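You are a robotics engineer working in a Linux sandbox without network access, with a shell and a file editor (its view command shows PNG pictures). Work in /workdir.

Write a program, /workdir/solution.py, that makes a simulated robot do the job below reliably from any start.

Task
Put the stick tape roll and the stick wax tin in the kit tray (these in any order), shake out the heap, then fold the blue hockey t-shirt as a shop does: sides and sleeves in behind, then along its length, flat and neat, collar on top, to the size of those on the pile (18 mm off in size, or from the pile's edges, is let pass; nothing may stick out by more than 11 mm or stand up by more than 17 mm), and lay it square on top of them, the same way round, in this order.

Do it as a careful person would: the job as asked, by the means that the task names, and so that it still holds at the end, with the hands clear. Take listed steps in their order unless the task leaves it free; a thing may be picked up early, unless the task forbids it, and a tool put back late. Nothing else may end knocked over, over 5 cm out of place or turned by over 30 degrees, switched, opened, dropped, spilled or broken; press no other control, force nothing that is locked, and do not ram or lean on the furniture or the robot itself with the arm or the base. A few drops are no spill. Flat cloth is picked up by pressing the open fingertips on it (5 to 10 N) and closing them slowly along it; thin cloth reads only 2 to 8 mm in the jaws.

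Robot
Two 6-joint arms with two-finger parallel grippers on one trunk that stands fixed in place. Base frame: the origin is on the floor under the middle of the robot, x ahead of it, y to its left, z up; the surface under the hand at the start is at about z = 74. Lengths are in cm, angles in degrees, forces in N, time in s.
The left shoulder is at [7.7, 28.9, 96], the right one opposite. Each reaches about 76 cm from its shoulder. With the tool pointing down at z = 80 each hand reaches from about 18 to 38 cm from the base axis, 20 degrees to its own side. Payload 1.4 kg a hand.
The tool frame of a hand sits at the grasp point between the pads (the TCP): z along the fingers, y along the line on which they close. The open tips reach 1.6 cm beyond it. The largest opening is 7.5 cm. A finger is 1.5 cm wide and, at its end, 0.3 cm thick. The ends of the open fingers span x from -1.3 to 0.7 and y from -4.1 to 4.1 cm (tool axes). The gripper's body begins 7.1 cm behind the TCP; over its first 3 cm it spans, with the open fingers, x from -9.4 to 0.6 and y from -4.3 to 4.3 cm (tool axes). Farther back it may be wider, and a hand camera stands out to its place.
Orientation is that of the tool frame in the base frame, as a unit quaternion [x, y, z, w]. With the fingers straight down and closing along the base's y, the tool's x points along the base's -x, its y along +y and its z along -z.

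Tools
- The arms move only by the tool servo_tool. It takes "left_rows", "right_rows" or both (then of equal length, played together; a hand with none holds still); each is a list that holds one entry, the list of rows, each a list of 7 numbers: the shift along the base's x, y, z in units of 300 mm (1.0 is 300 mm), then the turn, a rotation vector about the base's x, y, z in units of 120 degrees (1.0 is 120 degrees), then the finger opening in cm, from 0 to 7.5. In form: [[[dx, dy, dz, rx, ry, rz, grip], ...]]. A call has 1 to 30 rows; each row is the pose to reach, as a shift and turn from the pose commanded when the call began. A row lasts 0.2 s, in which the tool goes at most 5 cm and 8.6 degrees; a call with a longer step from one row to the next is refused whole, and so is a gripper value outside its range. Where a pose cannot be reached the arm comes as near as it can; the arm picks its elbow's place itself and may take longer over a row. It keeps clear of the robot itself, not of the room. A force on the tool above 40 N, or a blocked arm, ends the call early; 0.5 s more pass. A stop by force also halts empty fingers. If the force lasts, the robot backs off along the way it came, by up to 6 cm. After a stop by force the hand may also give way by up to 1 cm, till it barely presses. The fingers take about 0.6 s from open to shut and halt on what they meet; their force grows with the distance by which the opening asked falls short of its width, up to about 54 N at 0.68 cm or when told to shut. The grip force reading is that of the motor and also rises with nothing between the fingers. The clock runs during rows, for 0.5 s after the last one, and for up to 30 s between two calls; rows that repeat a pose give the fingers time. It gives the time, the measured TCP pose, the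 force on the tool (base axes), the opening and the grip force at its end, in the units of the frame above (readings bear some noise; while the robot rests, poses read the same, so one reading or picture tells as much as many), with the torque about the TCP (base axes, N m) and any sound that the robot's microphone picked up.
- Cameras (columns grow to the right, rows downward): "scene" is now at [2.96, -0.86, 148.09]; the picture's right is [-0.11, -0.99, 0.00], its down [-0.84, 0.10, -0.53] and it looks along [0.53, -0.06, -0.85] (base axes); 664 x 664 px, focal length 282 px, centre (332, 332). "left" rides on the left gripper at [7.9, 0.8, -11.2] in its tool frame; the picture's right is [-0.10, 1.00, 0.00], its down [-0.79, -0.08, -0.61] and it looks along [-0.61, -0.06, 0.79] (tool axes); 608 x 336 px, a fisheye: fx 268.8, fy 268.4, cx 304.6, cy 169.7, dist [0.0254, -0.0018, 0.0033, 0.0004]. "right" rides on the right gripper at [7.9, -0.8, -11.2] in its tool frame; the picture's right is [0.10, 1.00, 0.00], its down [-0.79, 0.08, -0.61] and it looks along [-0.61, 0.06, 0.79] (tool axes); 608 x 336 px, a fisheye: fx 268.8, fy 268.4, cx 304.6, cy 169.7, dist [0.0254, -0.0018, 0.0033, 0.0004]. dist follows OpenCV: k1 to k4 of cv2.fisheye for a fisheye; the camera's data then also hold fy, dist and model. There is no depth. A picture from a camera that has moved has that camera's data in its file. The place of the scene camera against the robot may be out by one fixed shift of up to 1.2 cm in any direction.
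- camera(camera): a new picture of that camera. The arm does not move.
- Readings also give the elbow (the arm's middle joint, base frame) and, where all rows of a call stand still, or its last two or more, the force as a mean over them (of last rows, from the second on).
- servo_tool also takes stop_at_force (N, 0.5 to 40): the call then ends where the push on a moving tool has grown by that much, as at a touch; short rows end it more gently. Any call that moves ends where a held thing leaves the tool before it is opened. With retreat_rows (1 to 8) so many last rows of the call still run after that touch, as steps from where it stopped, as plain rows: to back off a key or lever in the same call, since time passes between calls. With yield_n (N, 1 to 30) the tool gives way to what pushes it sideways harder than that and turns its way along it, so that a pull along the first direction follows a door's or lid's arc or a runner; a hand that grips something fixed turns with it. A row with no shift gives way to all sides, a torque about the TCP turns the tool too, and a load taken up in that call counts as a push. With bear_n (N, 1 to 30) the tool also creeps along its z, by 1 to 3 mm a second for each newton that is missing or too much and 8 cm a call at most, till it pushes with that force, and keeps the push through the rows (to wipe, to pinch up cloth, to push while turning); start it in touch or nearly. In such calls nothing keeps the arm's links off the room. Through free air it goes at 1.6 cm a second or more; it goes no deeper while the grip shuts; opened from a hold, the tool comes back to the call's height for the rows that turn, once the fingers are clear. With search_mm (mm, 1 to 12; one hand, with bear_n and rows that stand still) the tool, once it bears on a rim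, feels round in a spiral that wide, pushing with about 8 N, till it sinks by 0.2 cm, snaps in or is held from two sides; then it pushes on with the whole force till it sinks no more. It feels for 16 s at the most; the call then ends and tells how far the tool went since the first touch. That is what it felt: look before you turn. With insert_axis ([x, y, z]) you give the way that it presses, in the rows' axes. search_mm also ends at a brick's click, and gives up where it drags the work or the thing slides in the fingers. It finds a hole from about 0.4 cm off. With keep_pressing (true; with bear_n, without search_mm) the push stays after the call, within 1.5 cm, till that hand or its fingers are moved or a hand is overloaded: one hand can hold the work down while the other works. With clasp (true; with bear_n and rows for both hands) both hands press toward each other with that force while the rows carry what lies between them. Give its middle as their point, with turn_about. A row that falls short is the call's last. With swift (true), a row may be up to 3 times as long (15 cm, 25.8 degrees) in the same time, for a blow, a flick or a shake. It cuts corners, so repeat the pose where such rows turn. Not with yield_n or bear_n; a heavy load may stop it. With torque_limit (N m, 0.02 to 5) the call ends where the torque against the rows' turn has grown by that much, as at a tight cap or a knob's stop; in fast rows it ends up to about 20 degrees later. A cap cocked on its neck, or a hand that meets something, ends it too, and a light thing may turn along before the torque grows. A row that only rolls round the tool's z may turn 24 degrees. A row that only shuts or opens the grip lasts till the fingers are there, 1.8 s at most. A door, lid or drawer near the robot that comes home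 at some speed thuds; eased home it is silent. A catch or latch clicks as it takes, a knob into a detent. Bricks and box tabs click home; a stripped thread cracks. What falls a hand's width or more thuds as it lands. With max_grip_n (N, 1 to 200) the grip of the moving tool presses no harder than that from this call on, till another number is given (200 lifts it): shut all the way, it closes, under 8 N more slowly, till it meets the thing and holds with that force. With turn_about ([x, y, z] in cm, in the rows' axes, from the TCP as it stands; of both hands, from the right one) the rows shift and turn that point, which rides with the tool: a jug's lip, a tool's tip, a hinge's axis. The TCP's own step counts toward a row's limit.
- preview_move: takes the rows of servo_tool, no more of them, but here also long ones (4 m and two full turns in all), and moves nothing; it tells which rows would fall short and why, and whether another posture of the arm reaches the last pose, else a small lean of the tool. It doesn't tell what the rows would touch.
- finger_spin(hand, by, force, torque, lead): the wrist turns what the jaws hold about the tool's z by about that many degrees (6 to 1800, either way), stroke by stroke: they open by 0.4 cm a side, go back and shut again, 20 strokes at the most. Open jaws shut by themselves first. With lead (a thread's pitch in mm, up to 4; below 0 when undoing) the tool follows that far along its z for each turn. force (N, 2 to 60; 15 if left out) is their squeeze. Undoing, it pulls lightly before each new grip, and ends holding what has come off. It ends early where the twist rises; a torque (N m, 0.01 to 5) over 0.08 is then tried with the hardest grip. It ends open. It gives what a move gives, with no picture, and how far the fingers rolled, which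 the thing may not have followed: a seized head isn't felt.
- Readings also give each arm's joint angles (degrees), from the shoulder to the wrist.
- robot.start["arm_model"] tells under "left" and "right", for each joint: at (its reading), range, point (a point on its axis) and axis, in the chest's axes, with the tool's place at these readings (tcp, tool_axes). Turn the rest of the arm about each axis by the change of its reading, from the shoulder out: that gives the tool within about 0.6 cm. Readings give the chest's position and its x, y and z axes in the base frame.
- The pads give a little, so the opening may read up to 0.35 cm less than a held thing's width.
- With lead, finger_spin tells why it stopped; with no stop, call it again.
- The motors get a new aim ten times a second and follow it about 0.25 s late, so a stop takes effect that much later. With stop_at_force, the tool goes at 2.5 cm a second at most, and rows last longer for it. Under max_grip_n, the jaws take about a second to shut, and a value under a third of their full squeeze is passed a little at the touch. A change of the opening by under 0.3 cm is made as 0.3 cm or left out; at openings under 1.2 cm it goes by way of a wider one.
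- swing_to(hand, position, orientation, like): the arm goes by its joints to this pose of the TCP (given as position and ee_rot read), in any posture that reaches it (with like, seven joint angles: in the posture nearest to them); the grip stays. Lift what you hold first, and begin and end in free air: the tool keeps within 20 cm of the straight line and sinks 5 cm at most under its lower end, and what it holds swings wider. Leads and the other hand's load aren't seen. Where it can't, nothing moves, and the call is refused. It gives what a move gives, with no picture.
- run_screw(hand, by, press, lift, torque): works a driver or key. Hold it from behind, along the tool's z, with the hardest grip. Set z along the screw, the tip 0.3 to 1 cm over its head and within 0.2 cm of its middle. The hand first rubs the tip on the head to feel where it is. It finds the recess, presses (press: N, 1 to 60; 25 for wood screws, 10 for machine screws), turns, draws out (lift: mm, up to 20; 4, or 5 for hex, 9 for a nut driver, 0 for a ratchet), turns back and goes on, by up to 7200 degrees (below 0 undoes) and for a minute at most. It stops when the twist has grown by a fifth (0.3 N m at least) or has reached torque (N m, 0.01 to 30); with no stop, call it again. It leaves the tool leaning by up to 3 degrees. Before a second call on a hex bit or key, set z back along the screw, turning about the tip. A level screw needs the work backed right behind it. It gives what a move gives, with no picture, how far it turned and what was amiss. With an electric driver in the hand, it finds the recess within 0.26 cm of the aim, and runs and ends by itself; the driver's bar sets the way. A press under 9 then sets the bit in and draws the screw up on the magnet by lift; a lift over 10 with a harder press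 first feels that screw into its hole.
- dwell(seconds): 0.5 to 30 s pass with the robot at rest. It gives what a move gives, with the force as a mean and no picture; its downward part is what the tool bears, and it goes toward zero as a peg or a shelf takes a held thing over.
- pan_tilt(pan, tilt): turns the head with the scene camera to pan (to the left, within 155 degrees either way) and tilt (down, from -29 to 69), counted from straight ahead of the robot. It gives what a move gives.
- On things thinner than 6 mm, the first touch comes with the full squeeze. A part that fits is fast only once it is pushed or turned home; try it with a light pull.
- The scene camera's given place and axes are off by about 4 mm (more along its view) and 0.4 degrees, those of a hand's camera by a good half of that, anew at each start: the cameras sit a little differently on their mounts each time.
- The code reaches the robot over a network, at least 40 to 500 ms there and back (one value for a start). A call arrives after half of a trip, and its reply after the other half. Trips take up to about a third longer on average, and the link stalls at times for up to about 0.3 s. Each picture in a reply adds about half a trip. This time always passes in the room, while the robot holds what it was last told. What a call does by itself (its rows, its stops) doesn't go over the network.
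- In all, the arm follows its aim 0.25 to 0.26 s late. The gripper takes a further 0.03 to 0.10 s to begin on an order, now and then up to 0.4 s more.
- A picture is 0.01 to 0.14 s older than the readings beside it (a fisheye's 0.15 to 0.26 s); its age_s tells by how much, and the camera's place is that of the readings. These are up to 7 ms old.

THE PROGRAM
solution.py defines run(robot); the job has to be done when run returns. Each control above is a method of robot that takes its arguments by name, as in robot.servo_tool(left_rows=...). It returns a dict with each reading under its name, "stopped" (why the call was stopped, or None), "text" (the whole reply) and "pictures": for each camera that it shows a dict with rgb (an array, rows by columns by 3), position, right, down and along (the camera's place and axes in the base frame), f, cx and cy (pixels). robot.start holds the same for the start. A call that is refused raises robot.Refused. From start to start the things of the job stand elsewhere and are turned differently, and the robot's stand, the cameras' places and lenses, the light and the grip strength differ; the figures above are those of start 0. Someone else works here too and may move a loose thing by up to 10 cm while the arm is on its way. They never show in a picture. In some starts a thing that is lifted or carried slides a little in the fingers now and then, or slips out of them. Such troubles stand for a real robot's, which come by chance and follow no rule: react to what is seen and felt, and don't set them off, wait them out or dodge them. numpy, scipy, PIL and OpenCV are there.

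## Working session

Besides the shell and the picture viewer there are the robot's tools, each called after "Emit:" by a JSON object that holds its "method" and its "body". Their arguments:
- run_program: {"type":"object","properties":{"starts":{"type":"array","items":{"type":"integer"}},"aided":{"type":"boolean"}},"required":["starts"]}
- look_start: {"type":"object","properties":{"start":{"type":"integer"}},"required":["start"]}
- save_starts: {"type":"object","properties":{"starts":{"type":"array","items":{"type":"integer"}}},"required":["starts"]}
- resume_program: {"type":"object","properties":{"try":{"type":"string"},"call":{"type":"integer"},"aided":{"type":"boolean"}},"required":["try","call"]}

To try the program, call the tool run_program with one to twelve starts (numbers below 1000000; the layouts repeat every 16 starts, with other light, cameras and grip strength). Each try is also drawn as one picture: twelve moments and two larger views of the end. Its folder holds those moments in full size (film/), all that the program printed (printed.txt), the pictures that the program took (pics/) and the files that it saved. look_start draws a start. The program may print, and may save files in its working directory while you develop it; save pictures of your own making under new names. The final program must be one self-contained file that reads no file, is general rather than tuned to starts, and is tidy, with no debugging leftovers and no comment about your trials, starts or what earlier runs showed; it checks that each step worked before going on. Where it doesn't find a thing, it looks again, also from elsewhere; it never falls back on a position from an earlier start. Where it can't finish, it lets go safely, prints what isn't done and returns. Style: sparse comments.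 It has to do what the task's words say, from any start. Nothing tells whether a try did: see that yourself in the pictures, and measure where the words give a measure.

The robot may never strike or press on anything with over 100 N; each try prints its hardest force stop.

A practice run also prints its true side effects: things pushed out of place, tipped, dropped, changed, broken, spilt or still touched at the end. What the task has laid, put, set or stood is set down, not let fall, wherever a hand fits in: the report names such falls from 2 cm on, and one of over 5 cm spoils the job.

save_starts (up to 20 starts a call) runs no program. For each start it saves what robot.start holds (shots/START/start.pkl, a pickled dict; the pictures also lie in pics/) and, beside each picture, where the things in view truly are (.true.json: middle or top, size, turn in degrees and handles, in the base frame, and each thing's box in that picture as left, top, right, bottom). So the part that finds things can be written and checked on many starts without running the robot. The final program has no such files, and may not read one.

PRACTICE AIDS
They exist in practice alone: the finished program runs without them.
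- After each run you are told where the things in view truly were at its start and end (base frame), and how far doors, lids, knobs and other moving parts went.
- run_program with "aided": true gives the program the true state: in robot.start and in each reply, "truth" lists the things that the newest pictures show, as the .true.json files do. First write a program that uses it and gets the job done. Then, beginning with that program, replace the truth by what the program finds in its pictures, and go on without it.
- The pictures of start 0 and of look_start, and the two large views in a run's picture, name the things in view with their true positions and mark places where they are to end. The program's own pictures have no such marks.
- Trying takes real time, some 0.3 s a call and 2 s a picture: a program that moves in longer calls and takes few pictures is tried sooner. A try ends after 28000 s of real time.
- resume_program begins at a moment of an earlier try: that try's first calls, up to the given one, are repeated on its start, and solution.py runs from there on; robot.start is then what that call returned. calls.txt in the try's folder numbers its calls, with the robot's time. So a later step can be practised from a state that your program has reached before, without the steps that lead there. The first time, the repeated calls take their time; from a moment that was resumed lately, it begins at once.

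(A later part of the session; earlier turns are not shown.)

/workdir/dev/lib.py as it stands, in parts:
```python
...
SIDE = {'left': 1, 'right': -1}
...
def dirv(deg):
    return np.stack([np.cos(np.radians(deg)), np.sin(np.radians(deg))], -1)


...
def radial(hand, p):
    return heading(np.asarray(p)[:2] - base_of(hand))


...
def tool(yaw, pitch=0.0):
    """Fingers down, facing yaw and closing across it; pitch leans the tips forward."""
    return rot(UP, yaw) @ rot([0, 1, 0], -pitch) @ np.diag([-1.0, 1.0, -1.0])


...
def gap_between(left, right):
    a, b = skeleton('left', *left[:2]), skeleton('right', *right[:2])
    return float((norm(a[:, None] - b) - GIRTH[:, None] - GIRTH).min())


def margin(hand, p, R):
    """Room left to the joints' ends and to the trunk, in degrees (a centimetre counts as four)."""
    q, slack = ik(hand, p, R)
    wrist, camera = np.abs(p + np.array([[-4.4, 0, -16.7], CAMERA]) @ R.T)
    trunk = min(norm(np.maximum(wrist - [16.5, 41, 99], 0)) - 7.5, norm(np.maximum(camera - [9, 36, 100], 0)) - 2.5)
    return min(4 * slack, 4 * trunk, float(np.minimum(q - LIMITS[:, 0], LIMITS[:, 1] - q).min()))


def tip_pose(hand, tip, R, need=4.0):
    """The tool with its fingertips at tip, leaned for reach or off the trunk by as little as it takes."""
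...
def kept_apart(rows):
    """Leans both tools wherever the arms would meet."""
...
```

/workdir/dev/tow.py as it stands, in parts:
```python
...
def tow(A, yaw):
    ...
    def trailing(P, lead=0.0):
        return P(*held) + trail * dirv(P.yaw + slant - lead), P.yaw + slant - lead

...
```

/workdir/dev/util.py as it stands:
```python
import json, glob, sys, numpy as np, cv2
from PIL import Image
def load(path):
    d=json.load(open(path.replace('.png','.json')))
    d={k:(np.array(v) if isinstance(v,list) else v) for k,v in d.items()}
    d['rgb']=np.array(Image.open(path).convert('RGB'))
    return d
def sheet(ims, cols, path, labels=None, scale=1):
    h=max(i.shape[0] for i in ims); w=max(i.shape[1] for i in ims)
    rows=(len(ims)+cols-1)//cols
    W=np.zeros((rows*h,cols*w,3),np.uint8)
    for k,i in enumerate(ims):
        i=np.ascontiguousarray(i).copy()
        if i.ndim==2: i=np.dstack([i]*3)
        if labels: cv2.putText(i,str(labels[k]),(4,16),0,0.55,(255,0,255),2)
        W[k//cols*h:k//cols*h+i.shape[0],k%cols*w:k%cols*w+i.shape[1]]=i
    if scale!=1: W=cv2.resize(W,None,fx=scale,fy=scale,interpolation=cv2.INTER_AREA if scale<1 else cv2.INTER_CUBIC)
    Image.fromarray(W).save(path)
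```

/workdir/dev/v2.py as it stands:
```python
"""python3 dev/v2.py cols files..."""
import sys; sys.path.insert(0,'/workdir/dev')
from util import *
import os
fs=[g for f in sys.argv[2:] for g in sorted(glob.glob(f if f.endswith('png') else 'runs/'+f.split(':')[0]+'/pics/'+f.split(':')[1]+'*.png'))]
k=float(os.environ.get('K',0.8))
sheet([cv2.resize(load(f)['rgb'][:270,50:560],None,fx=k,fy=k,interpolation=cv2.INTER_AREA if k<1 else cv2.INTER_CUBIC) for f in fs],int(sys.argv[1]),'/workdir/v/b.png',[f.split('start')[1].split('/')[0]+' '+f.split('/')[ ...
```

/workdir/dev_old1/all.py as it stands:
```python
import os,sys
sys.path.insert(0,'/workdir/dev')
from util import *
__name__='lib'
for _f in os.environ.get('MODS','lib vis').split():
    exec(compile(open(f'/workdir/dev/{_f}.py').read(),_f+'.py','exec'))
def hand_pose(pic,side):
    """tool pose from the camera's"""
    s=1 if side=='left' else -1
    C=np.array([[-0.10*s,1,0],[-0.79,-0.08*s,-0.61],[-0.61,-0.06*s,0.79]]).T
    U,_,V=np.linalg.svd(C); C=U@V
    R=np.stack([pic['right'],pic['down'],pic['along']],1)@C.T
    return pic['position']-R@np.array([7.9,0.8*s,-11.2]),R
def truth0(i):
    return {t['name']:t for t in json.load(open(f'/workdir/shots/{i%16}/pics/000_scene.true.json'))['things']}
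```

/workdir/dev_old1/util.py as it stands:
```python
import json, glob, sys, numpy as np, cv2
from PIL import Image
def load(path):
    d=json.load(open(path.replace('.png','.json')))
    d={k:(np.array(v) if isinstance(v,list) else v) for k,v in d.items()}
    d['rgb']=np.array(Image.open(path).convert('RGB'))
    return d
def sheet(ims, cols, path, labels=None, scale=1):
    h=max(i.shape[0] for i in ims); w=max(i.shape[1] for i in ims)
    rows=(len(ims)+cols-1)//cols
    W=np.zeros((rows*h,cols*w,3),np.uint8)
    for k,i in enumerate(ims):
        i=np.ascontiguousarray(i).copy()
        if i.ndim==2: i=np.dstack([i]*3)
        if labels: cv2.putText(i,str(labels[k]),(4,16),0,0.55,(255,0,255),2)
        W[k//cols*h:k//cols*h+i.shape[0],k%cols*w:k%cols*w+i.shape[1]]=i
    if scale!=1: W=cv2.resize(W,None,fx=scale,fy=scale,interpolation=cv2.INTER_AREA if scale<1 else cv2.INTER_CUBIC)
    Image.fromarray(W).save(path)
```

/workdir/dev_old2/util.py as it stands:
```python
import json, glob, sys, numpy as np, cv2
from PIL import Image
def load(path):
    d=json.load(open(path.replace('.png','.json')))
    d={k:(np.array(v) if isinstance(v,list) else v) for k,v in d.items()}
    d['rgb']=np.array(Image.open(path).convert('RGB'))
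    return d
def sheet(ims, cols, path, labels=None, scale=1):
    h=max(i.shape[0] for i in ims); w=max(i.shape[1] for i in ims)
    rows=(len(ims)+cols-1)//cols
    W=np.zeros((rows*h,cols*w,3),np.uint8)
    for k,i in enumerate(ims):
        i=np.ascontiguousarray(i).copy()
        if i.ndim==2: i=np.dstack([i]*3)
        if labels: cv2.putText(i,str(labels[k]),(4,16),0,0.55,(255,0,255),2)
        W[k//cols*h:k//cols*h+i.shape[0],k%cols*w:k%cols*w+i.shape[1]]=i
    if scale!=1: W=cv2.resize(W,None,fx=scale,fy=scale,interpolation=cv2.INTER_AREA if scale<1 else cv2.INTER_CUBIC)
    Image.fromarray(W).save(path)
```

```bash
cd /workdir; cat dev_old1/e6.py | sed -n 1,140p; cat dev_old1/common.py
```

```text
def fold_sides(A):
    oc = corners(A)[:, :2]
    hem = (oc[0] + oc[1]) / 2
    F = Frame(hem, heading(oc[4] - hem))
    h = 'right'
    for s in (-1, 1):
        grab(A, {h: (F(33, s * 23), F.yaw + s * 10)}, opening=3.5)
        t = tip_of(A, h)
        A.play({h: trace(A, h, arch(t, F(36, s * (22.0 - 23), t[2] + 1.2), 8.5), 2 * F.yaw - yaw_of(A.cmd[h][1]))})
        release(A, [h])
    for s in (-1, 1):
        held(A, 'sides')
        c = corners(A)[(s + 1) // 2, :2]
        if s * F.local(c)[1] > 7:
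            grab(A, {h: (c + 1.5 * F.u - s * 0.8 * F.v, F.yaw)}, opening=3.5)
            t = tip_of(A, h)
            A.play({h: trace(A, h, arch(t, F(1.2, s * 4.0, t[2] + 1), 0.35 * abs(F.local(c)[1] - s * 4), 8))})
            release(A, [h])
    A.park()
    return oblong(blue_points(A, held(A, 'strip')), F.yaw)


def dubins_tow(T0, th0, T1, th1, r=12.0, step=2.5):
    """Right turn, straight, right turn for the trailing point; yields point and heading."""
    c0, c1 = T0 + r * dirv(th0 - 90), T1 + r * dirv(th1 - 90)
    mid = heading(c1 - c0)
    out = []
    if th0 < mid:
        c0 = T0 + r * dirv(th0 + 90)
        d = np.linalg.norm(c1 - c0)
        mid = heading(c1 - c0) + math.degrees(math.asin(min(1, 2 * r / d)))
        out += [(c0 + r * dirv(a - 90), a) for a in np.linspace(th0, mid, int(abs(th0 - mid) / 7) + 2)]
    else:
        out += [(c0 + r * dirv(a + 90), a) for a in np.linspace(th0, mid, int(abs(th0 - mid) / 7) + 2)]
    a, b = out[-1][0], c1 + r * dirv(mid + 90)
    out += [(p, mid) for p in straight(a, b, int(np.linalg.norm(b - a) / step) + 1)]
    if abs(mid - th1) > 1:
        out += [(c1 + r * dirv(a + 90), a) for a in np.linspace(mid, th1, int(abs(th1 - mid) / 7) + 2)][1:]
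    return out[1:]


def tow(A, yaw, edge_first):
    """yaw: where the collar points now, unwrapped so that the turn to the pile's is clockwise"""
    F, L, w = oblong(blue_points(A, held(A, 'packet'), TABLE + 1.2), yaw)
    W = np.median(w)
    centre = F(L / 2, 0)
    arm = np.array([0, -W / 2 + 1.0]) if edge_first else np.array([-L / 2 + 1.4, -W / 2 + 1.4])
    d = np.linalg.norm(arm)
    ell = d + 77 / d
    psi, pc = PSI[START % 16], np.array(PILE[START % 16])
    th0, th1 = F.yaw + heading(arm), psi + heading(arm)
    pin = centre + d * dirv(th0)
    h = 'right'
    f = th0 + (90 if edge_first else 0)
    f = min((f, f + 180), key=lambda f: abs(wrap(f - radial(h, pin) - (30 if th0 - th1 > 90 else 0))))
    pitch = next(p for p in range(0, 40, 5) if margin(h, xyz(pin, 77), tool(f, p)) > 3 or p == 35)
    log('tow', pin, th0, th1, f, pitch)
    pinch(A, {h: (pin, tool(f, pitch))}, opening=5.5)
    path = dubins_tow(pin - ell * dirv(th0), th0, pc + (d - ell) * dirv(th1), th1)
    P = Frame(pc, psi)
    rows = []
    for T, th in path:
        p = T + ell * dirv(th)
        gap = np.linalg.norm(np.maximum(np.abs(P.local(p)) - [12.5, 11], 0))
        z = TABLE + 1.5 + (7.5 if edge_first else 5.0) * np.clip((14 - gap) / 9, 0, 1)
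        rows.append((*tip_pose(h, xyz(p, z), tool(f + th - th0), 3), 0))
    for k, part in enumerate(np.array_split(np.arange(len(rows)), 4)):
        A.play({h: [rows[i] for i in part]})
        held(A, 'tow')
    glide(A, {h: ([xyz(p, TABLE + 5)], None)}, step=1.5)
    release(A, [h], 3.0)
    A.park()
    oblong(blue_points(A, held(A, 'end'), TABLE + 5), psi)


def length_a(A, F, L, w, low):
    E = A.edge
    spec = {h: (F(12, s * (w[2] / 2 - 1.2)), tool(F.yaw, 0)) for h, s in SIDE.items()}
    spec['left'] = (spec['left'][0], tool(F.yaw - 15, pinch_pose('left', spec['left'][0], F.yaw - 15, slack=0)[2]))
    pinch(A, spec, opening=4)
    G = Frame([59 - L, -9], 0)
    rel = {h: F.local(tip_of(A, h)) for h in SIDE}
    glide(A, {h: ([G(*rel[h], TABLE + 1)], yaw_of(A.cmd[h][1]) - F.yaw) for h in SIDE}, step=2.5)
    release(A, list(SIDE))
    A.park()
    V = held(A, 'moved')
    pts = blue_points(A, V)
    F, L2, w = oblong(pts[pts[:, 0] > E + 2], 0)
    F = Frame(F(L2 - L, 0), F.yaw)
    grab(A, {h: (F(L - 2.0, s * (w[-1] / 2 - 1.3)), F.yaw) for h, s in SIDE.items()}, opening=4.5)
    b = {h: F.local(tip_of(A, h))[1] for h in SIDE}
    fwd = E + 1 - F.o[0]
    glide(A, {h: ([F(L - 2 + fwd * 0.5, b[h], TABLE + 6), F(L - 2 + fwd - 5, b[h], TABLE + 12)], None) for h in SIDE}, step=2.5)
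    held(A, 'ahead')
    hem = F.local(corners(A)[:2].mean(0))[0]
    if low:
        way = [(hem + L - 16, 11), (hem + 22, 9), (hem + 8, 6), (hem + 1.8, 2.5)]
    else:
        way = [(hem + L / 2 + (L / 2 - 2) * math.cos(a), 2.5 + 19 * math.sin(a)) for a in np.radians(np.arange(45, 181, 15))]
    glide(A, {h: ([F(a, b[h], TABLE + z) for a, z in way], F.yaw) for h in SIDE}, step=3.5)
    release(A, list(SIDE))
    A.park()
    return F.yaw + 180


def length_b(A, F, L, w, page):
    spec = {}
    for h, s in SIDE.items():
        p = F(1.4, s * (w[0] / 2 - 1.5))
        pp = pinch_pose(h, p, F.yaw - 15 * (s > 0), slack=0)
        spec[h] = (p, tool(pp[1], pp[2]))
    pinch(A, spec, opening=4.5)
    b = {h: F.local(tip_of(A, h))[1] for h in SIDE}
    left = np.clip(-9 - F.o[1], 0, 12) * 1.3
    glide(A, {h: ([F(2, b[h] + left * 0.6, TABLE + 8), F(0, b[h] + left, TABLE + 18)], None) for h in SIDE}, step=2.5)
    held(A, 'lifted')
    neck = corners(A)[4, :2]
    yaw = heading(neck - (tip_of(A, 'left') + tip_of(A, 'right'))[:2] / 2)
    F = Frame(neck - 48.4 * dirv(yaw), yaw)
    log('lifted', neck, yaw)
    way = [(24 + 22.3 * math.cos(a), 3 + 18 * math.sin(a)) for a in np.radians(np.arange(110, -1, -10))]
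    glide(A, {h: ([F(a, b[h], TABLE + z) for a, z in way], F.yaw) for h in SIDE}, step=3.5)
    release(A, list(SIDE))
    A.park()
    F, L, w = oblong(blue_points(A, held(A, 'folded'), TABLE + 1.2), yaw)
    W = np.median(w)
    if page:
        spots = {'left': (1.4, -W / 2 + 1.4), 'right': (L - 1.8, -W / 2 + 1.4)}
        grab(A, {'left': (F(*spots['left']), F.yaw - 45), 'right': (F(*spots['right']), F.yaw + 20)}, opening=5.5)
        a = {h: F.local(tip_of(A, h))[0] for h in SIDE}
        way = [(-W / 2 + 3, 10), (-W / 2, 18), (-W / 2 - 7, W + 1), (-W / 2 - 2, W - 6), (W / 2 - 8, 6), (W / 2 - 3, 2)]
        glide(A, {h: ([F(a[h] - 3 * min(i, 2), bb, TABLE + z) for i, (bb, z) in enumerate(way)], None) for h in SIDE}, step=3)
        release(A, list(SIDE))
        A.park()
        return F.yaw
    grab(A, {h: (F(1.4, s * (W / 2 - 1.4)), F.yaw - 15 * (s > 0)) for h, s in SIDE.items()}, opening=5.5)
    b = {h: F.local(tip_of(A, h))[1] for h in SIDE}
    G = Frame([A.edge + 2, -10], 0)

import os
START = int(os.getcwd().split('start')[-1].split('_')[0])
NAMES = ['hemR', 'hemL', 'slvL', 'slvR', 'neck']


def corners(A):
    sh = shirt_truth(A)
    return np.array(sh['own_corners'] + [sh['neck']])


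def held(A, tag=''):
    V = A.scene()
    sh = shirt_truth(A)
    pts = corners(A)
    for h in SIDE:
        if A.grip[h] == 0:
            d = np.linalg.norm(pts - A.pos(h), axis=1)
            log('  HELD', tag, h, 'w', A.width(h), NAMES[d.argmin()], d.min().round(1))
    log('  PTS', tag, pts.round(0).astype(int).tolist(), 'open', sh['lies_open'], 'top', sh['top_z'])
    return V


def grab(A, spots, opening=4.0, z=TABLE):
    spec = {}
    for h, (p, f) in spots.items():
        pp = pinch_pose(h, p, f, slack=90) or (99, radial(h, p), 40)
        log('grab', h, p, f, pp)
        spec[h] = (p, tool(pp[1], pp[2]))
    pinch(A, spec, opening=opening, z=z)


def radial(h, p):
    return heading(np.asarray(p)[:2] - base_of(h))


def stretch(A, x, yc, z, start, most, dz=0):
    pts = {h: np.array([x, yc + s * start / 2, z - s * dz / 2]) for h, s in SIDE.items()}
    glide(A, {h: ([xyz(0.5 * (tip_of(A, h) + p), 0.25 * tip_of(A, h)[2] + 0.75 * p[2]), p], radial(h, p)) for h, p in pts.items()})
    shake(A, SIDE)
    for h in SIDE: state(A, h, 'slack')
    glide(A, {h: ([np.array([x, yc + s * most / 2, z - s * dz / 2])], None) for h, s in SIDE.items()}, step=1.0, stop_at_force=9)
    for h in SIDE: state(A, h, 'taut')
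    L = np.linalg.norm(tip_of(A, 'left') - tip_of(A, 'right'))
    log('TAUT', L, A.last['stopped'])
    return tip_of(A, 'left')[1] - tip_of(A, 'right')[1] - 2.0


PSI = {2: 17, 4: 17, 11: 0, 12: 24, 9: 2, 7: -18, 1: 27, 15: 12, 3: 5}
PILE = {1: (45.4, -72.9), 2: (44.4, -66.2), 3: (50.2, -67.1), 4: (43.6, -63.6), 11: (40.8, -61), 12: (48.1, -62.2), 15: (38.1, -81.1)}


class Frame:
    def __init__(self, origin, yaw):
        self.o, self.yaw, self.u, self.v = np.array(origin, float), yaw, dirv(yaw), dirv(yaw + 90)

    def __call__(self, a, b, z=None):
        p = self.o + a * self.u + b * self.v
        return p if z is None else xyz(p, z)

    def local(self, p):
        d = np.asarray(p)[..., :2] - self.o
        return np.stack([d @ self.u, d @ self.v], -1)


def blue_points(A, V, z=TABLE + 0.6):
    return GRID[filled(blobs(V.plan('blue', z))[0])] + A.off


def oblong(pts, yaw):
    """Frame at the middle of the near end, length, and widths along it."""
    for _ in range(3):
        F = Frame(pts.mean(0), yaw)
        a, b = F.local(pts).T
        lo, hi = np.percentile(a, [1, 99])
        at = lo + (hi - lo) * np.linspace(0.12, 0.88, 9)
        sides = np.array([[b[np.abs(a - t) < 0.6].min(), b[np.abs(a - t) < 0.6].max()] for t in at])
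        slope, mid = np.polyfit(at, sides.mean(1), 1)
        yaw += math.degrees(math.atan(slope))
    w = sides[:, 1] - sides[:, 0]
    ends = np.array([[a[np.abs(b - mid - t) < 0.6].min(), a[np.abs(b - mid - t) < 0.6].max()] for t in np.linspace(-0.35, 0.35, 7) * w.min()])
    lo, hi = np.median(ends, 0)
    log('  oblong', F(lo, mid), round(yaw, 1), 'L', round(hi - lo, 1), 'w', w.round(1))
    return Frame(F(lo, mid), yaw), hi - lo, w
```

```bash
cd /workdir; sed -n 140,243p dev_old1/e6.py; grep -n "def shake" -A12 dev_old1/*.py | head -30; FLOW=1 ONLY=scene RES=0.36 BOX="(12,90,-62,45)" python3 dev/show.py 5 runs/009_start8 ; cat runs/009_start8/log.txt | grep "HELD\|PTS\|TAUT" | cut -c1-200
```

```text
    G = Frame([A.edge + 2, -10], 0)
    glide(A, {h: ([F(4, b[h], TABLE + 12), F(6, b[h], TABLE + L + 2), G(0, b[h], TABLE + L + 2), G(20, b[h], TABLE + 6), G(28, b[h], TABLE + 2)], None) for h in SIDE}, step=3)
    release(A, list(SIDE))
    A.park()
    return 180


def side_hold(A):
    oc = corners(A)[:, :2]
    hem = (oc[0] + oc[1]) / 2
    F = Frame(hem, heading(oc[4] - hem))
    grab(A, {'left': (F(1.3, 17), F.yaw - 45), 'right': (F(36.3, 25.3), F.yaw + 20)})
    glide(A, {'left': ([np.array([34, 0, 100])], -45), 'right': ([np.array([50, -28, 105])], 0)})
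    yc = -18
    L = stretch(A, 54, yc, 127, 30, 44, dz=7)
    held(A, 'side')
    F1 = 29
    yl, yr = yc + L / 2, yc - L / 2
    glide(A, {'left': ([np.array([66, yl, 121])], None), 'right': ([np.array([70, yr, 129])], None)})
    glide(A, {'left': ([np.array([F1 + 4, yl, 85]), np.array([F1 - 4, yl, 79])], -30),
              'right': ([np.array([F1 + 2, yr, 92]), np.array([F1 - 7, yr, 86])], 0)})
    held(A, 'laid')
    yl = yl + 0.3
    glide(A, {'left': ([np.array([F1, yl, 80.5]), np.array([F1 + 4, yl, 79]), np.array([F1 + 6.5, yl, 75.5])], -30),
              'right': ([np.array([F1, yr, 87]), np.array([F1 + 9, yr, 83]), np.array([F1 + 14.5, yr, 76])], 0)}, step=2.5)
    release(A, list(SIDE))
    A.park()
    held(A, 'near fold')
    oc = corners(A)[:, :2]
    grab(A, {'left': (oc[0] + [-1.3, -1.3], -45), 'right': (oc[3] + [-3.3, 3.5], 0)})
    rows = {}
    for h in SIDE:
        t = tip_of(A, h)
        d = 6.3 if h == 'left' else 13.7
        rows[h] = trace(A, h, arch(t, t + [-2 * d, 0, 1.2], 0.7 * d))
    A.play(rows)
    release(A, list(SIDE))
    A.park()
    oblong(blue_points(A, held(A, 'strip')), -90)


def heap(A):
    E = A.edge
    V = A.scene()
    pile_y = GRID[blobs(V.plan('red', TABLE + 4))[0]][:, 1].max()
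    pts = GRID[blobs(V.plan('blue', TABLE + 2))[0]]
    h = 'left' if START == 13 else 'right'
    c = pts.mean(0)
    p = pts[np.argmax(np.linalg.norm(pts - c, axis=1) - 2 * np.maximum(np.linalg.norm(pts - base_of(h), axis=1) - 52, 0))]
    d = unit(p - c)
    grab(A, {h: (p - 2.5 * d, heading(d))}, opening=5, z=TABLE + 1)
    for it in range(2):
        s = SIDE[h]
        o = 'left' if h == 'right' else 'right'
        top = np.array([E + 11, -s * 20.0 - 4, 134])
        t = tip_of(A, h)
        A.play({h: trace(A, h, through([t, xyz(0.5 * (t + top), 112), top]), radial(h, top)), o: A.travel_rows(o, *A.park_pose(o))})
        shake(A, [h])
        end = np.array([E + 10, s * 34.0 - 4, 88])
        glide(A, {h: ([xyz(0.25 * top + 0.75 * end, 95), end], radial(h, end))})
        V = held(A, 'streak')
        pts = GRID[blobs(V.plan('blue', TABLE + 0.5))[0]]
        pts = pts[(pts[:, 0] > E) & (s * (pts[:, 1] - end[1]) < -8)]
        tail = pts[np.argmax(np.linalg.norm(pts - end[:2], axis=1))]
        d = unit(tail - pts[np.linalg.norm(pts - tail, axis=1) < 5].mean(0))
        log('tail', tail, d)
        grab(A, {o: (tail - 1.8 * d, heading(-d))}, opening=4)
        if it < 1:
            A.play({h: [(*A.cmd[h], 5.0)]})
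            h = o
    yc = float(np.clip(pile_y + 25, -22, -16))
    L = stretch(A, 52, yc, 118, 44, 64)
    held(A, 'both')
    glide(A, {h: ([np.array([68, yc + s * L / 2, 112]), np.array([E + 8, yc + s * L / 2, 81]), np.array([E + 3, yc + s * L / 2, 76])], 0) for h, s in SIDE.items()})
    release(A, list(SIDE))
    A.park()
    held(A, 'diag')


def run(robot):
    A = Arms(robot)
    A.park()
    A.last = robot.pan_tilt(pan=-18, tilt=55)
    V = A.scene()
    A.edge = find_edge(V)
    A.off = np.zeros(2)
    try:
        if shirt_truth(A)['lies_open'] < 0.9:
            return heap(A)
        pts = blue_points(A, V, TABLE + 0.3)
        oc = corners(A)[:, :2]
        hem = (oc[0] + oc[1]) / 2
        A.off = hem + 24.82 * unit(oc[4] - hem) - pts.mean(0)
        log('off', A.off)
        if START % 16 == 1:
            return side_hold(A)
        F, L, w = fold_sides(A)
        if START in (2, 11):
            tow(A, length_a(A, F, L, w, START == 2), START == 11)
        else:
            tow(A, length_b(A, F, L, w, START == 18), START == 18)
    except Exception:
        import traceback
        log(traceback.format_exc())
dev_old1/moves.py:79:def shake(A, hands, depth=9.0):
dev_old1/moves.py-80-    A.play({h: [(A.cmd[h][0] - [0, 0, depth * k], A.cmd[h][1], 0) for k in (1, 1, 0, 0, 1, 1, 0, 0, 0, 0)] for h in hands}, swift=True)
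dev_old1/moves.py-81-
dev_old1/moves.py-82-
dev_old1/moves.py-83-def pinch(A, spec, opening=3.5, force=6, z=TABLE):
dev_old1/moves.py-84-    """spec: hand -> (point, R)"""
dev_old1/moves.py-85-    A.travel({h: (xyz(p, z + 0.7) - TIP * R[:, 2], R, opening) for h, (p, R) in spec.items()}, clear=z + 10)
dev_old1/moves.py-86-    for h in spec: state(A, h, 'near')
dev_old1/moves.py-87-    A.play({h: [A.now(h)] * 6 for h in spec}, bear_n=force)
dev_old1/moves.py-88-    for h in spec: state(A, h, 'bear')
dev_old1/moves.py-89-    gs = list(np.arange(opening - 0.6, 1.25, -0.6)) + [0, 0]
dev_old1/moves.py-90-    A.play({h: [(A.cmd[h][0] + [0, 0, 0.01 * (-1) ** i], A.cmd[h][1], g) for i, g in enumerate(gs)] for h in spec}, bear_n=force)
dev_old1/moves.py-91-    for h in spec: state(A, h, 'closed')
  HELD streak right w 0.71 slvL 2.4
  PTS streak [[39, 2, 75], [42, -8, 76], [38, -38, 89], [44, -17, 74], [37, -38, 86]] open 0.25 top 91.5
  HELD streak left w 0.27 hemR 1.9
  PTS streak [[36, 29, 89], [42, 30, 80], [42, -8, 76], [42, 3, 77], [30, -6, 74]] open 0.27 top 91.1
TAUT 53.13748831577546 stopped in row 9 (right hand): the force on the tool changed by as much as was asked; the commanded pose now lies on the row's line, as far along as the tool got
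  HELD both left w 0.27 hemR 1.9
  HELD both right w 0.37 neck 6.1
  PTS both [[50, 8, 118], [56, -10, 99], [58, -42, 101], [54, -20, 101], [55, -44, 114]] open 0.16 top 121.8
  PTS diag [[30, 7, 75], [56, -10, 74], [50, -45, 74], [52, -21, 75], [33, -42, 74]] open 0.51 top 77.6
```

View /workdir/v/a.png

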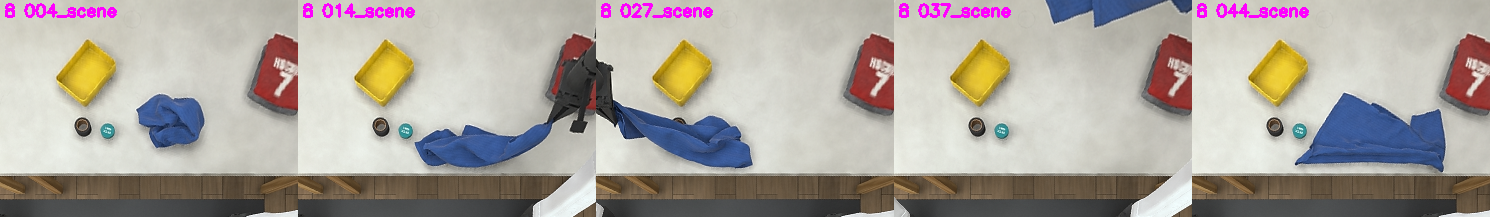

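```bash
cd /workdir; for k in 0 5 6 8 10 13; do echo == $k; grep "HELD\|PTS\|TAUT" runs/008_start$k/log.txt | cut -c1-130; ls runs/008_start$k/pics | grep -c scene.png; done
```

```text
== 0
  HELD hang right w 0.8 slvR 8.1
  PTS hang [[46, -1, 122], [44, 4, 115], [44, 6, 128], [47, 0, 134], [46, 3, 142]] open 0.08 top 145.1
  HELD streak right w 0.76 slvR 9.5
  PTS streak [[40, -44, 79], [44, -36, 74], [47, -42, 80], [40, -46, 88], [49, -50, 91]] open 0.11 top 102.1
15
== 5
  HELD hang right w 0.51 hemL 10.9
  PTS hang [[41, -2, 119], [43, 1, 127], [45, -1, 110], [38, -3, 103], [41, 11, 107]] open 0.1 top 141.0
  HELD streak right w 0.5 hemL 15.8
  PTS streak [[31, -42, 81], [41, -47, 82], [45, -29, 74], [31, -32, 74], [42, -19, 74]] open 0.28 top 97.6
  HELD hang left w 0.19 neck 3.2
  PTS hang [[39, -13, 85], [41, -8, 88], [37, -4, 113], [38, -2, 106], [39, -8, 133]] open 0.08 top 135.4
  HELD streak left w 0.18 neck 3.8
  PTS streak [[43, 1, 74], [42, 9, 75], [37, 34, 78], [36, 28, 74], [40, 36, 99]] open 0.25 top 101.7
  HELD hang right w 0.44 hemR 1.9
  PTS hang [[39, 1, 135], [41, -2, 119], [48, 0, 96], [33, 1, 106], [39, 6, 96]] open 0.1 top 140.5
  HELD streak right w 0.43 hemR 3.7
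  PTS streak [[38, -42, 99], [42, -47, 80], [50, -24, 75], [38, -28, 74], [44, -15, 75]] open 0.25 top 103.5
TAUT 64.0 None
  HELD both left w 0.0 hemR 65.1
  HELD both right w 0.41 hemR 2.5
  PTS both [[47, -58, 119], [46, -63, 102], [53, -71, 80], [46, -55, 88], [53, -58, 79]] open 0.1 top 124.7
  HELD diag left w 0.0 hemR 63.3
  HELD diag right w 0.4 hemR 4.6
  PTS diag [[24, -58, 76], [45, -62, 78], [55, -68, 79], [58, -52, 75], [60, -56, 74]] open 0.28 top 83.1
  PTS swapped [[34, -11, 75], [36, -29, 75], [41, -54, 76], [54, -36, 75], [56, -50, 74]] open 0.38 top 78.3
  HELD pick B left w 0.22 hemR 3.3
  PTS pick B [[32, -4, 78], [34, -27, 75], [41, -51, 76], [52, -32, 75], [55, -46, 74]] open 0.39 top 79.6
TAUT 37.04253265463187 stopped in row 10 (left hand): the force on the tool changed by as much as was asked; the commanded pose no
  HELD side left w 0.2 hemR 5.3
  HELD side right w 0.34 neck 11.9
  PTS side [[51, -8, 123], [51, -22, 106], [49, -45, 108], [55, -36, 108], [56, -44, 119]] open 0.17 top 132.8
  HELD laid left w 0.19 hemR 3.3
  HELD laid right w 0.33 neck 15.0
  PTS laid [[24, -9, 79], [36, -22, 74], [32, -43, 74], [36, -36, 74], [30, -45, 77]] open 0.28 top 88.7
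25
== 6
  HELD hang right w 0.62 slvL 3.6
  PTS hang [[36, 9, 105], [36, 4, 107], [38, 0, 132], [41, 2, 119], [39, 2, 132]] open 0.09 top 142.0
  HELD streak right w 0.48 slvL 2.8
  PTS streak [[50, -17, 74], [44, -20, 74], [37, -40, 95], [39, -38, 74], [36, -39, 94]] open 0.19 top 98.0
15
== 8
  HELD hang right w 0.44 slvL 3.9
  PTS hang [[41, -4, 83], [44, 4, 96], [40, 3, 134], [43, 7, 102], [41, 3, 131]] open 0.08 top 136.5
  HELD streak right w 0.44 slvL 3.7
  PTS streak [[41, -14, 74], [40, -17, 75], [39, -41, 93], [40, -27, 74], [38, -42, 90]] open 0.2 top 97.0
  HELD hang left w 0.48 hemL 9.1
  PTS hang [[37, 2, 129], [41, -1, 128], [45, -13, 97], [35, -2, 94], [33, -5, 94]] open 0.11 top 137.6
  HELD streak left w 0.44 hemL 13.2
  PTS streak [[32, 45, 86], [36, 43, 91], [50, 12, 74], [37, 15, 74], [35, 13, 74]] open 0.24 top 103.0
  HELD hang right w 0.61 neck 2.6
  PTS hang [[36, 4, 92], [46, 3, 101], [44, -3, 124], [37, 1, 111], [39, 1, 134]] open 0.08 top 137.5
  HELD streak right w 0.41 neck 4.7
  PTS streak [[43, -13, 75], [42, -30, 74], [35, -45, 88], [36, -32, 75], [37, -41, 98]] open 0.18 top 103.4
TAUT 51.59989492513696 stopped in row 9 (right hand): the force on the tool changed by as much as was asked; the commanded pose no
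  HELD both left w 0.34 hemR 1.0
  HELD both right w 0.41 neck 7.4
  PTS both [[46, 8, 121], [50, -14, 98], [52, -47, 108], [49, -18, 103], [47, -41, 115]] open 0.17 top 123.7
  HELD diag left w 0.34 hemR 1.0
  HELD diag right w 0.41 neck 6.3
  PTS diag [[24, 5, 79], [49, -13, 75], [34, -48, 74], [44, -18, 74], [27, -41, 74]] open 0.42 top 79.9
  HELD pick B left w 0.31 hemR 0.9
  PTS pick B [[24, 6, 79], [26, 11, 46], [30, 3, 22], [26, -2, 42], [29, 9, 30]] open 0.08 top 79.2
TAUT 44.40720662234904 None
  HELD side left w 0.31 hemR 0.9
  HELD side right w 0.0 hemR 44.8
  PTS side [[52, 6, 124], [49, 9, 94], [55, 1, 74], [51, 12, 89], [53, 7, 79]] open 0.08 top 126.8
  HELD laid left w 0.31 hemR 1.1
  HELD laid right w 0.0 hemR 43.0
  PTS laid [[23, 5, 81], [52, 8, 74], [61, -3, 74], [55, 12, 76], [60, 4, 77]] open 0.3 top 81.3
18
== 10
7
== 13
  HELD hang right w 0.49 neck 10.4
  PTS hang [[40, -8, 102], [44, 2, 104], [40, 5, 118], [47, -1, 114], [36, 8, 131]] open 0.1 top 137.8
  HELD streak right w 0.46 neck 12.8
  PTS streak [[36, -28, 74], [44, -25, 75], [38, -35, 79], [39, -40, 74], [45, -35, 87]] open 0.17 top 97.4
  HELD hang left w 0.37 hemL 2.9
  PTS hang [[43, -1, 113], [38, -3, 133], [43, 1, 100], [35, -11, 88], [41, -8, 92]] open 0.12 top 137.5
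  HELD streak left w 0.36 hemL 7.4
  PTS streak [[38, 41, 78], [37, 40, 96], [46, 23, 74], [36, 12, 74], [43, 11, 75]] open 0.26 top 102.6
  HELD hang right w 0.41 slvR 11.3
  PTS hang [[40, 0, 96], [41, 9, 86], [40, -3, 97], [36, 1, 124], [35, -1, 124]] open 0.12 top 135.8
  HELD streak right w 0.39 slvR 12.7
  PTS streak [[38, -20, 74], [49, -10, 74], [34, -23, 76], [34, -36, 92], [33, -39, 90]] open 0.24 top 102.1
TAUT 57.451694488293604 stopped in row 10 (left hand): the force on the tool changed by as much as was asked; the commanded pose n
  HELD both left w 0.31 hemL 1.8
  HELD both right w 0.42 slvR 12.4
  PTS both [[44, -18, 101], [46, 3, 120], [53, -21, 96], [49, -51, 109], [50, -46, 108]] open 0.18 top 121.9
  HELD diag left w 0.31 hemL 1.8
  HELD diag right w 0.37 slvR 7.4
  PTS diag [[38, -17, 75], [24, 2, 78], [50, -24, 75], [26, -51, 73], [33, -47, 74]] open 0.46 top 79.6
  HELD pick B left w 0.31 hemL 1.8
  PTS pick B [[27, 9, 49], [24, 3, 78], [26, 7, 38], [23, -5, 23], [26, 7, 29]] open 0.12 top 79.5
TAUT 44.40720662234904 None
  HELD side left w 0.29 hemL 1.8
  HELD side right w 0.0 hemL 44.4
  PTS side [[53, 5, 96], [52, -1, 124], [53, 1, 86], [53, -18, 74], [59, 3, 77]] open 0.14 top 125.8
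  HELD laid left w 0.27 hemL 2.1
  HELD laid right w 0.0 hemL 44.2
  PTS laid [[43, -1, 74], [23, -1, 80], [51, 0, 74], [70, -18, 74], [68, 5, 76]] open 0.45 top 81.5
18
```

```bash
cd /workdir; python3 - <<'E'
import re
s=open('dev/tow.py').read()
s=s.replace("return P(*held) + trail * dirv(P.yaw + slant - lead), P.yaw + slant - lead","return P(*held) - trail * dirv(P.yaw + slant - lead), P.yaw + slant - lead")
open('dev/tow.py','w').write(s)
E
cat > /tmp/t1.py <<'E'
import os
os.environ['MODS']='lib vis things moves fold dbg'
exec(open('/workdir/dev/all.py').read())
for xc in (34,40):
  for far in ('left','right'):
    print('xc',xc,'far',far)
    for z in (1,8):
      out=[]
      for y in range(-32,33,4):
        best=(-99,)
        tips={h:np.array([xc+(8.4 if h==far else -8.4),y,74+z]) for h in SIDE}
        for dl in range(-90,91,30):
          for dr in range(-90,91,30):
            rows={h:[(*tip_pose(h,tips[h],tool(radial(h,tips[h])+d)),0)] for h,d in zip(SIDE,(dl,dr))}
            rows=kept_apart(rows)
            g=gap_between(rows['left'][0],rows['right'][0]); m=min(margin(h,*rows[h][0][:2]) for h in SIDE)
            lean=max(math.degrees(math.acos(-rows[h][0][1][2,2])) for h in SIDE)
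            v=min(g,m,2.5)-lean/100
            if v>best[0]: best=(v,g,m,lean,dl,dr)
        out.append('%d:g%.0f m%.0f l%.0f (%d,%d)'%(y,*best[1:]))
      print(' z',z,' | '.join(out))
E
time python3 /tmp/t1.py
```

```text
xc 34 far leftTraceback (most recent call last):
  File "/tmp/t1.py", line 17, in <module>
    lean=max(math.degrees(math.acos(-rows[h][0][1][2,2])) for h in SIDE)
  File "/tmp/t1.py", line 17, in <genexpr>
    lean=max(math.degrees(math.acos(-rows[h][0][1][2,2])) for h in SIDE)
                          ~~~~~~~~~^^^^^^^^^^^^^^^^^^^^^
ValueError: math domain error

real	0m4.038s
user	0m4.082s
sys	0m0.068s
```

```bash
cd /workdir; sed -i 's/math.acos(-rows\[h\]\[0\]\[1\]\[2,2\])/math.acos(min(1,-rows[h][0][1][2,2]))/' /tmp/t1.py; time python3 /tmp/t1.py
```

```text
xc 34 far left
 z 1 -32:g3 m5 l52 (90,-90) | -28:g3 m6 l40 (90,-90) | -24:g4 m7 l36 (60,-90) | -20:g3 m7 l28 (60,-90) | -16:g3 m5 l16 (90,60) | -12:g3 m5 l8 (90,30) | -8:g3 m6 l2 (90,30) | -4:g3 m14 l0 (90,0) | 0:g3 m16 l0 (90,0) | 4:g3 m6 l0 (60,30) | 8:g3 m14 l0 (60,0) | 12:g3 m5 l0 (-90,30) | 16:g3 m7 l6 (-60,0) | 20:g3 m12 l8 (90,-90) | 24:g3 m5 l12 (-30,-90) | 28:g3 m7 l22 (-60,-90) | 32:g4 m5 l30 (-60,-90)
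 z 8 -32:g3 m5 l50 (90,-90) | -28:g3 m5 l40 (90,-90) | -24:g4 m4 l36 (60,-90) | -20:g3 m7 l30 (60,-90) | -16:g3 m5 l18 (90,60) | -12:g4 m4 l10 (90,60) | -8:g3 m5 l4 (90,30) | -4:g3 m13 l4 (90,0) | 0:g3 m16 l4 (90,0) | 4:g3 m16 l4 (90,0) | 8:g3 m15 l4 (90,0) | 12:g3 m5 l4 (90,30) | 16:g3 m4 l8 (90,30) | 20:g3 m11 l10 (90,-90) | 24:g3 m4 l14 (-30,-90) | 28:g3 m6 l28 (-60,-60) | 32:g3 m4 l36 (-90,-60)
xc 34 far right
 z 1 -32:g5 m5 l30 (90,-90) | -28:g5 m7 l22 (90,-90) | -24:g3 m5 l12 (90,-90) | -20:g3 m12 l8 (90,-90) | -16:g3 m7 l6 (0,-90) | -12:g5 m5 l0 (-30,-90) | -8:g5 m6 l0 (-30,-90) | -4:g4 m6 l0 (-30,-90) | 0:g3 m16 l0 (0,-90) | 4:g4 m9 l0 (-30,-90) | 8:g3 m6 l2 (-30,-90) | 12:g4 m4 l8 (-60,-90) | 16:g3 m5 l16 (-60,-90) | 20:g3 m7 l28 (90,-60) | 24:g3 m7 l36 (60,-60) | 28:g3 m6 l40 (90,-90) | 32:g3 m6 l52 (60,-90)
 z 8 -32:g4 m4 l36 (60,-90) | -28:g5 m6 l28 (60,-90) | -24:g3 m4 l14 (90,-90) | -20:g3 m11 l10 (90,-90) | -16:g3 m4 l8 (-30,-90) | -12:g3 m5 l4 (-30,-90) | -8:g3 m15 l4 (0,-90) | -4:g4 m7 l4 (-30,-90) | 0:g3 m16 l4 (0,-90) | 4:g3 m5 l4 (-60,-90) | 8:g3 m5 l4 (-30,-90) | 12:g4 m4 l10 (-60,-90) | 16:g3 m5 l18 (-60,-90) | 20:g3 m7 l30 (90,-60) | 24:g3 m4 l36 (60,-60) | 28:g3 m5 l40 (90,-90) | 32:g3 m5 l50 (60,-90)
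xc 40 far left
 z 1 -32:g3 m4 l72 (-90,-30) | -28:g3 m4 l50 (90,-90) | -24:g3 m9 l43 (90,-90) | -20:g3 m5 l36 (60,-90) | -16:g3 m5 l24 (90,90) | -12:g3 m11 l21 (90,60) | -8:g3 m7 l12 (90,60) | -4:g3 m6 l6 (90,60) | 0:g3 m9 l4 (90,30) | 4:g3 m14 l0 (90,90) | 8:g3 m16 l0 (90,90) | 12:g3 m7 l0 (90,60) | 16:g4 m6 l2 (90,90) | 20:g3 m6 l10 (-30,-90) | 24:g3 m5 l18 (-90,90) | 28:g4 m5 l26 (-60,-90) | 32:g4 m6 l36 (-90,-90)
 z 8 -32:g3 m5 l64 (90,-90) | -28:g3 m5 l50 (90,-90) | -24:g3 m11 l45 (90,-90) | -20:g3 m6 l38 (60,-90) | -16:g3 m5 l26 (90,90) | -12:g3 m11 l23 (90,90) | -8:g3 m6 l14 (90,60) | -4:g4 m10 l11 (90,60) | 0:g4 m11 l9 (90,30) | 4:g3 m16 l8 (90,0) | 8:g3 m19 l8 (90,0) | 12:g3 m12 l8 (0,-90) | 16:g3 m11 l8 (90,-90) | 20:g4 m5 l12 (90,-90) | 24:g3 m6 l20 (-60,-90) | 28:g5 m5 l28 (-60,-90) | 32:g6 m5 l37 (-90,90)
xc 40 far right
 z 1 -32:g8 m6 l36 (90,-90) | -28:g7 m5 l26 (90,-90) | -24:g6 m5 l18 (-90,-90) | -20:g3 m6 l10 (90,-90) | -16:g4 m6 l2 (-90,-90) | -12:g3 m15 l0 (-90,-90) | -8:g3 m16 l0 (-90,-90) | -4:g3 m14 l0 (-90,-90) | 0:g3 m9 l4 (-60,-90) | 4:g3 m6 l6 (-60,-90) | 8:g3 m7 l12 (-60,-90) | 12:g3 m11 l21 (-90,-90) | 16:g3 m5 l24 (-90,-90) | 20:g3 m5 l36 (90,-60) | 24:g3 m9 l43 (90,-90) | 28:g3 m4 l50 (90,-90) | 32:g3 m4 l72 (30,-90)
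 z 8 -32:g6 m5 l37 (-90,-90) | -28:g7 m5 l28 (90,-90) | -24:g5 m6 l20 (90,-90) | -20:g4 m5 l12 (90,-90) | -16:g3 m11 l8 (-90,-90) | -12:g3 m16 l8 (-90,-90) | -8:g3 m22 l8 (-60,-90) | -4:g3 m16 l8 (-60,-90) | 0:g3 m11 l9 (-90,-90) | 4:g4 m10 l11 (-60,-90) | 8:g3 m6 l14 (-60,-90) | 12:g3 m11 l23 (-90,-90) | 16:g3 m5 l26 (-90,-90) | 20:g3 m6 l38 (90,-60) | 24:g3 m11 l45 (90,-90) | 28:g3 m5 l50 (90,-90) | 32:g3 m5 l64 (60,-90)
real	0m45.598s
user	0m45.654s
sys	0m0.059s
```

```bash
cd /workdir; for d in 018_start2 017_start2 020_start9 020_start15 020_start11; do echo == $d; grep -A1 "PTS ahead\|HEM\|sights\|PTS down\|PTS packet\|PACKET" runs/$d/log.txt | grep -v "^--\|\[\[" | cut -c1-170; done; diff <(sed -n '/^def fold_length/,/^def towing/p' runs/018_start2/solution.py) <(sed -n '/^def fold_length/,/^def towing/p' solution.py); tail -22 runs/018_start2/solution.py; grep -B3 "MARK shoulders" runs/020_start9/log.txt | cut -c1-170
```

```text
== 018_start2
  PTS ahead t=182 hR(23.1,-7.9,76.4) hL(23.0,1.1,76.1) sL(60.0,-10.8,76.9) sR(60.8,-2.9,77.4) nk(67.9,-7.3,81.1) top 82.9
HEM draw 13 [21.9 -3.2] [25.9 -3.9] -6.14 span 8.12 
  sights left 8.6 3.0 [8.  7.9]
  sights right 7.5 1.4 [ 7.2 -8.5]
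  sights left 5.2 2.4 [2.4 8.5]
  sights right 4.95 2.6 [ 3.1 -7.3]
  PTS down t=189 hR(22.1,-6.6,76.5) hL(21.0,1.5,75.9) sL(29.4,-7.8,76.3) sR(34.1,-3.8,75.3) nk(26.9,-3.8,78.2) top 78.9
MARK packet 135
  PTS packet t=198 hR(21.7,-6.8,75.4) hL(21.0,1.3,75.8) sL(29.6,-8.0,76.5) sR(34.2,-3.8,75.3) nk(21.1,-4.2,75.3) top 78.1
PACKET [43.3 -4.1] 179.42 (np.float64(23.26095272499948), 21.504656983871243) print 62.0 pile [ 43.4 -65.3] 16.86 
== 017_start2
  PTS ahead t=182 hR(21.8,-8.1,76.0) hL(21.7,1.0,76.1) sL(59.0,-10.6,76.6) sR(59.7,-2.8,77.4) nk(67.1,-7.3,80.5) top 82.5
HEM draw 12 [20.9 -3.1] [20.3 -3.6] -5.37 span 8.12 
  sights left 8.2 3.2 [8.2 7.8]
  sights right 7.5 1.8 [ 7.4 -8.1]
  sights left 5.05 3.0 [4.2 8.2]
  sights right 4.55 2.4 [ 4.2 -7.4]
  PTS down t=190 hR(21.8,-8.2,76.0) hL(21.3,1.3,75.8) sL(28.7,-7.9,75.9) sR(34.5,-5.2,74.7) nk(26.6,-4.2,78.3) top 79.2
MARK packet 143
  PTS packet t=202 hR(21.6,-8.3,74.9) hL(21.3,1.2,75.7) sL(28.9,-8.1,75.9) sR(34.5,-5.2,74.6) nk(20.7,-4.4,74.8) top 78.2
PACKET [43.2 -4.9] 177.79 23.26 
== 020_start9
  PTS ahead t=200 hR(26.6,-2.1,74.8) hL(27.0,1.1,75.5) sL(64.3,4.3,78.2) sR(63.2,5.2,79.0) nk(71.9,-1.4,79.1) top 82.5
HEM draw 13 [25.6 -3.6] [29.3 -0.8] 2.09 span 8.47 
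  sights left 7.4 1.0 [6.9 8.9]
  sights right 7.65 0.9 [ 7.4 -8.3]
  sights left 3.15 0.9 [2.8 8.7]
  sights right 2.7 1.2 [ 2.6 -8.4]
  PTS down t=208 hR(26.3,-2.0,74.8) hL(26.3,1.8,74.8) sL(31.3,2.1,74.9) sR(34.5,-1.5,76.2) nk(29.4,-3.0,78.3) top 80.4
MARK packet 142
  PTS packet t=216 hR(26.2,-2.0,74.9) hL(26.2,1.8,74.8) sL(31.3,2.1,74.9) sR(34.5,-1.4,76.2) nk(22.1,-3.6,72.4) top 77.9
PACKET [45.5 -0.8] 181.22 (np.float64(24.61143293458213), 21.02183511376735) print 63.12 pile [ 52.5 -63.8] -3.24 
== 020_start15
  PTS ahead t=188 hR(21.3,-8.8,75.0) hL(23.2,-2.6,75.9) sL(60.8,-7.8,77.9) sR(59.5,-11.8,78.2) nk(67.6,-11.5,76.9) top 82.5
HEM draw 13 [20.1 -8.1] [24.3 -6.3] -4.74 span 8.87 
  sights left 6.05 1.2 [7.2 9. ]
  sights right 7.3 0.3 [ 7.  -9.3]
  sights left 3.65 1.1 [4.3 9.1]
  sights right 3.8 0.9 [ 2.8 -8.7]
  PTS down t=197 hR(21.6,-9.0,75.0) hL(23.2,-2.5,75.4) sL(29.6,-4.1,74.5) sR(33.3,-12.1,76.6) nk(26.9,-7.9,78.7) top 81.0
MARK packet 126
  PTS packet t=207 hR(21.5,-9.0,74.9) hL(23.0,-2.6,75.1) sL(29.6,-4.1,74.5) sR(33.4,-12.1,76.6) nk(19.1,-7.7,74.2) top 78.1
PACKET [42.3 -7.3] 177.66 (np.float64(24.075093790400807), 23.021557414196266) print 58.75 pile [ 36.6 -80.6] 10.85 
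== 020_start11
  PTS ahead t=194 hR(26.7,-8.6,74.6) hL(27.7,1.0,75.2) sL(65.5,-3.3,79.3) sR(60.8,-9.3,78.4) nk(73.2,-5.2,80.1) top 83.5
HEM draw 15 [25.6 -1.8] [29.5 -3.3] -6.24 span 8.88 
  sights left 5.8 2.0 [7.  8.9]
  sights right 5.15 2.7 [ 6.9 -9.1]
  sights left 3.2 2.3 [4.5 8.8]
  sights right 3.25 2.3 [ 5.  -9.4]
  PTS down t=202 hR(26.6,-8.6,74.6) hL(27.6,1.2,74.9) sL(33.9,-3.1,75.3) sR(34.1,-9.7,74.7) nk(32.7,-2.4,77.2) top 79.1
MARK packet 129
  PTS packet t=213 hR(26.6,-8.6,74.6) hL(27.6,1.2,74.7) sL(34.0,-3.1,75.3) sR(34.1,-9.7,74.8) nk(26.9,-0.6,76.6) top 79.7
PACKET [47.3 -6.2] 164.35 (np.float64(22.486581199127635), 21.886619457938565) print 55.94 pile [ 40.2 -61.2] -2.25 
21c21
<     carry(A, over(H, [(14, 7), (7, 5.5)]), 3.5)
---
>     carry(A, over(H, [(14, 8), (6.5, 7.5)]), 3.5)
32c32,33
<         nudge(A, {h: xyz(H.u * (OPT.get('short', 3.2) - to_hem[h]) + H.v * sideways, 0) + to_height(A, h, 2.6) for h in SIDE})
---
>         ends = {h: A.tip(h) + xyz(H.u * (OPT.get('short', 3.2) - to_hem[h]) + H.v * sideways, 0) for h in SIDE}
>         carry(A, {h: ([end, end + to_height(A, h, 2.8)], A.cmd[h][1]) for h, end in ends.items()}, 1.5)
    full = lambda v: Frame(*v[1:]) if isinstance(v, tuple) and isinstance(v[0], str) else v
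    A.__dict__.update({k: full(v) for k, v in d.items()})
    return (A, *map(full, args))


OPT = {}.get(RUN, {})


def run(robot):
    try:
        A = Arms(Counted(robot, 121))
        A.grip = {h: 0 for h in SIDE}
        A.offset = {'left': np.array([0.8, -2.15]), 'right': np.array([1.05, -0.25])}
        A.floor = {'left': 1.0, 'right': 0.1}
        A.edge, A.tray, A.pile = 20.0, Frame((46, 19.6), 71), Frame((43.5, -65.3), 16.1)
        F = Frame(Frame((22, -3.2), -4.78)(35.54 - 48.6, 0), -4.78)
        log(OPT, os.path.exists('/workdir/dev/lib.py'))
        yaw = mark(A, 'packet', fold_length(A, F))
        tow(A, yaw)
    except Exception:
        log(traceback.format_exc())
        facts(A, 'fail', True)
touch    t=195.7 real=955 right tip [ 60.3 -10.1  74. ] cmd [ 60.4 -10.1  74. ] F [-5.0, -2.4, 6.6] w 2.98 gf 0.1 
    off aim [ 1.2  0.6 -0.9]
closed   t=198.1 real=973 right tip [60.7 -9.6 74. ] cmd [60.7 -9.6 74. ] F [-2.4, -1.0, 8.1] w 0.32 gf 30.8 
MARK shoulders 128
```

```bash
cd /workdir; ls runs/020_start9/pics | grep png | tail -28 | tr '\n' ' '; python3 dev/v2.py 4 020_start9:13[89] 020_start9:14 020_start9:15[4-8] 020_start9:16[0-3]
```

```text
116_scene.png 117_left.png 118_right.png 120_left.png 121_right.png 124_left.png 125_right.png 128_scene.png 136_scene.png 138_left.png 144_right.png 151_scene.png 154_left.png 155_right.png 157_left.png 158_right.png 159_scene.png 161_left.png 162_right.png 165_scene.png 167_right.png 174_scene.png 176_scene.png 178_scene.png 180_scene.png 181_right.png 184_scene.png 186_scene.png 
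```

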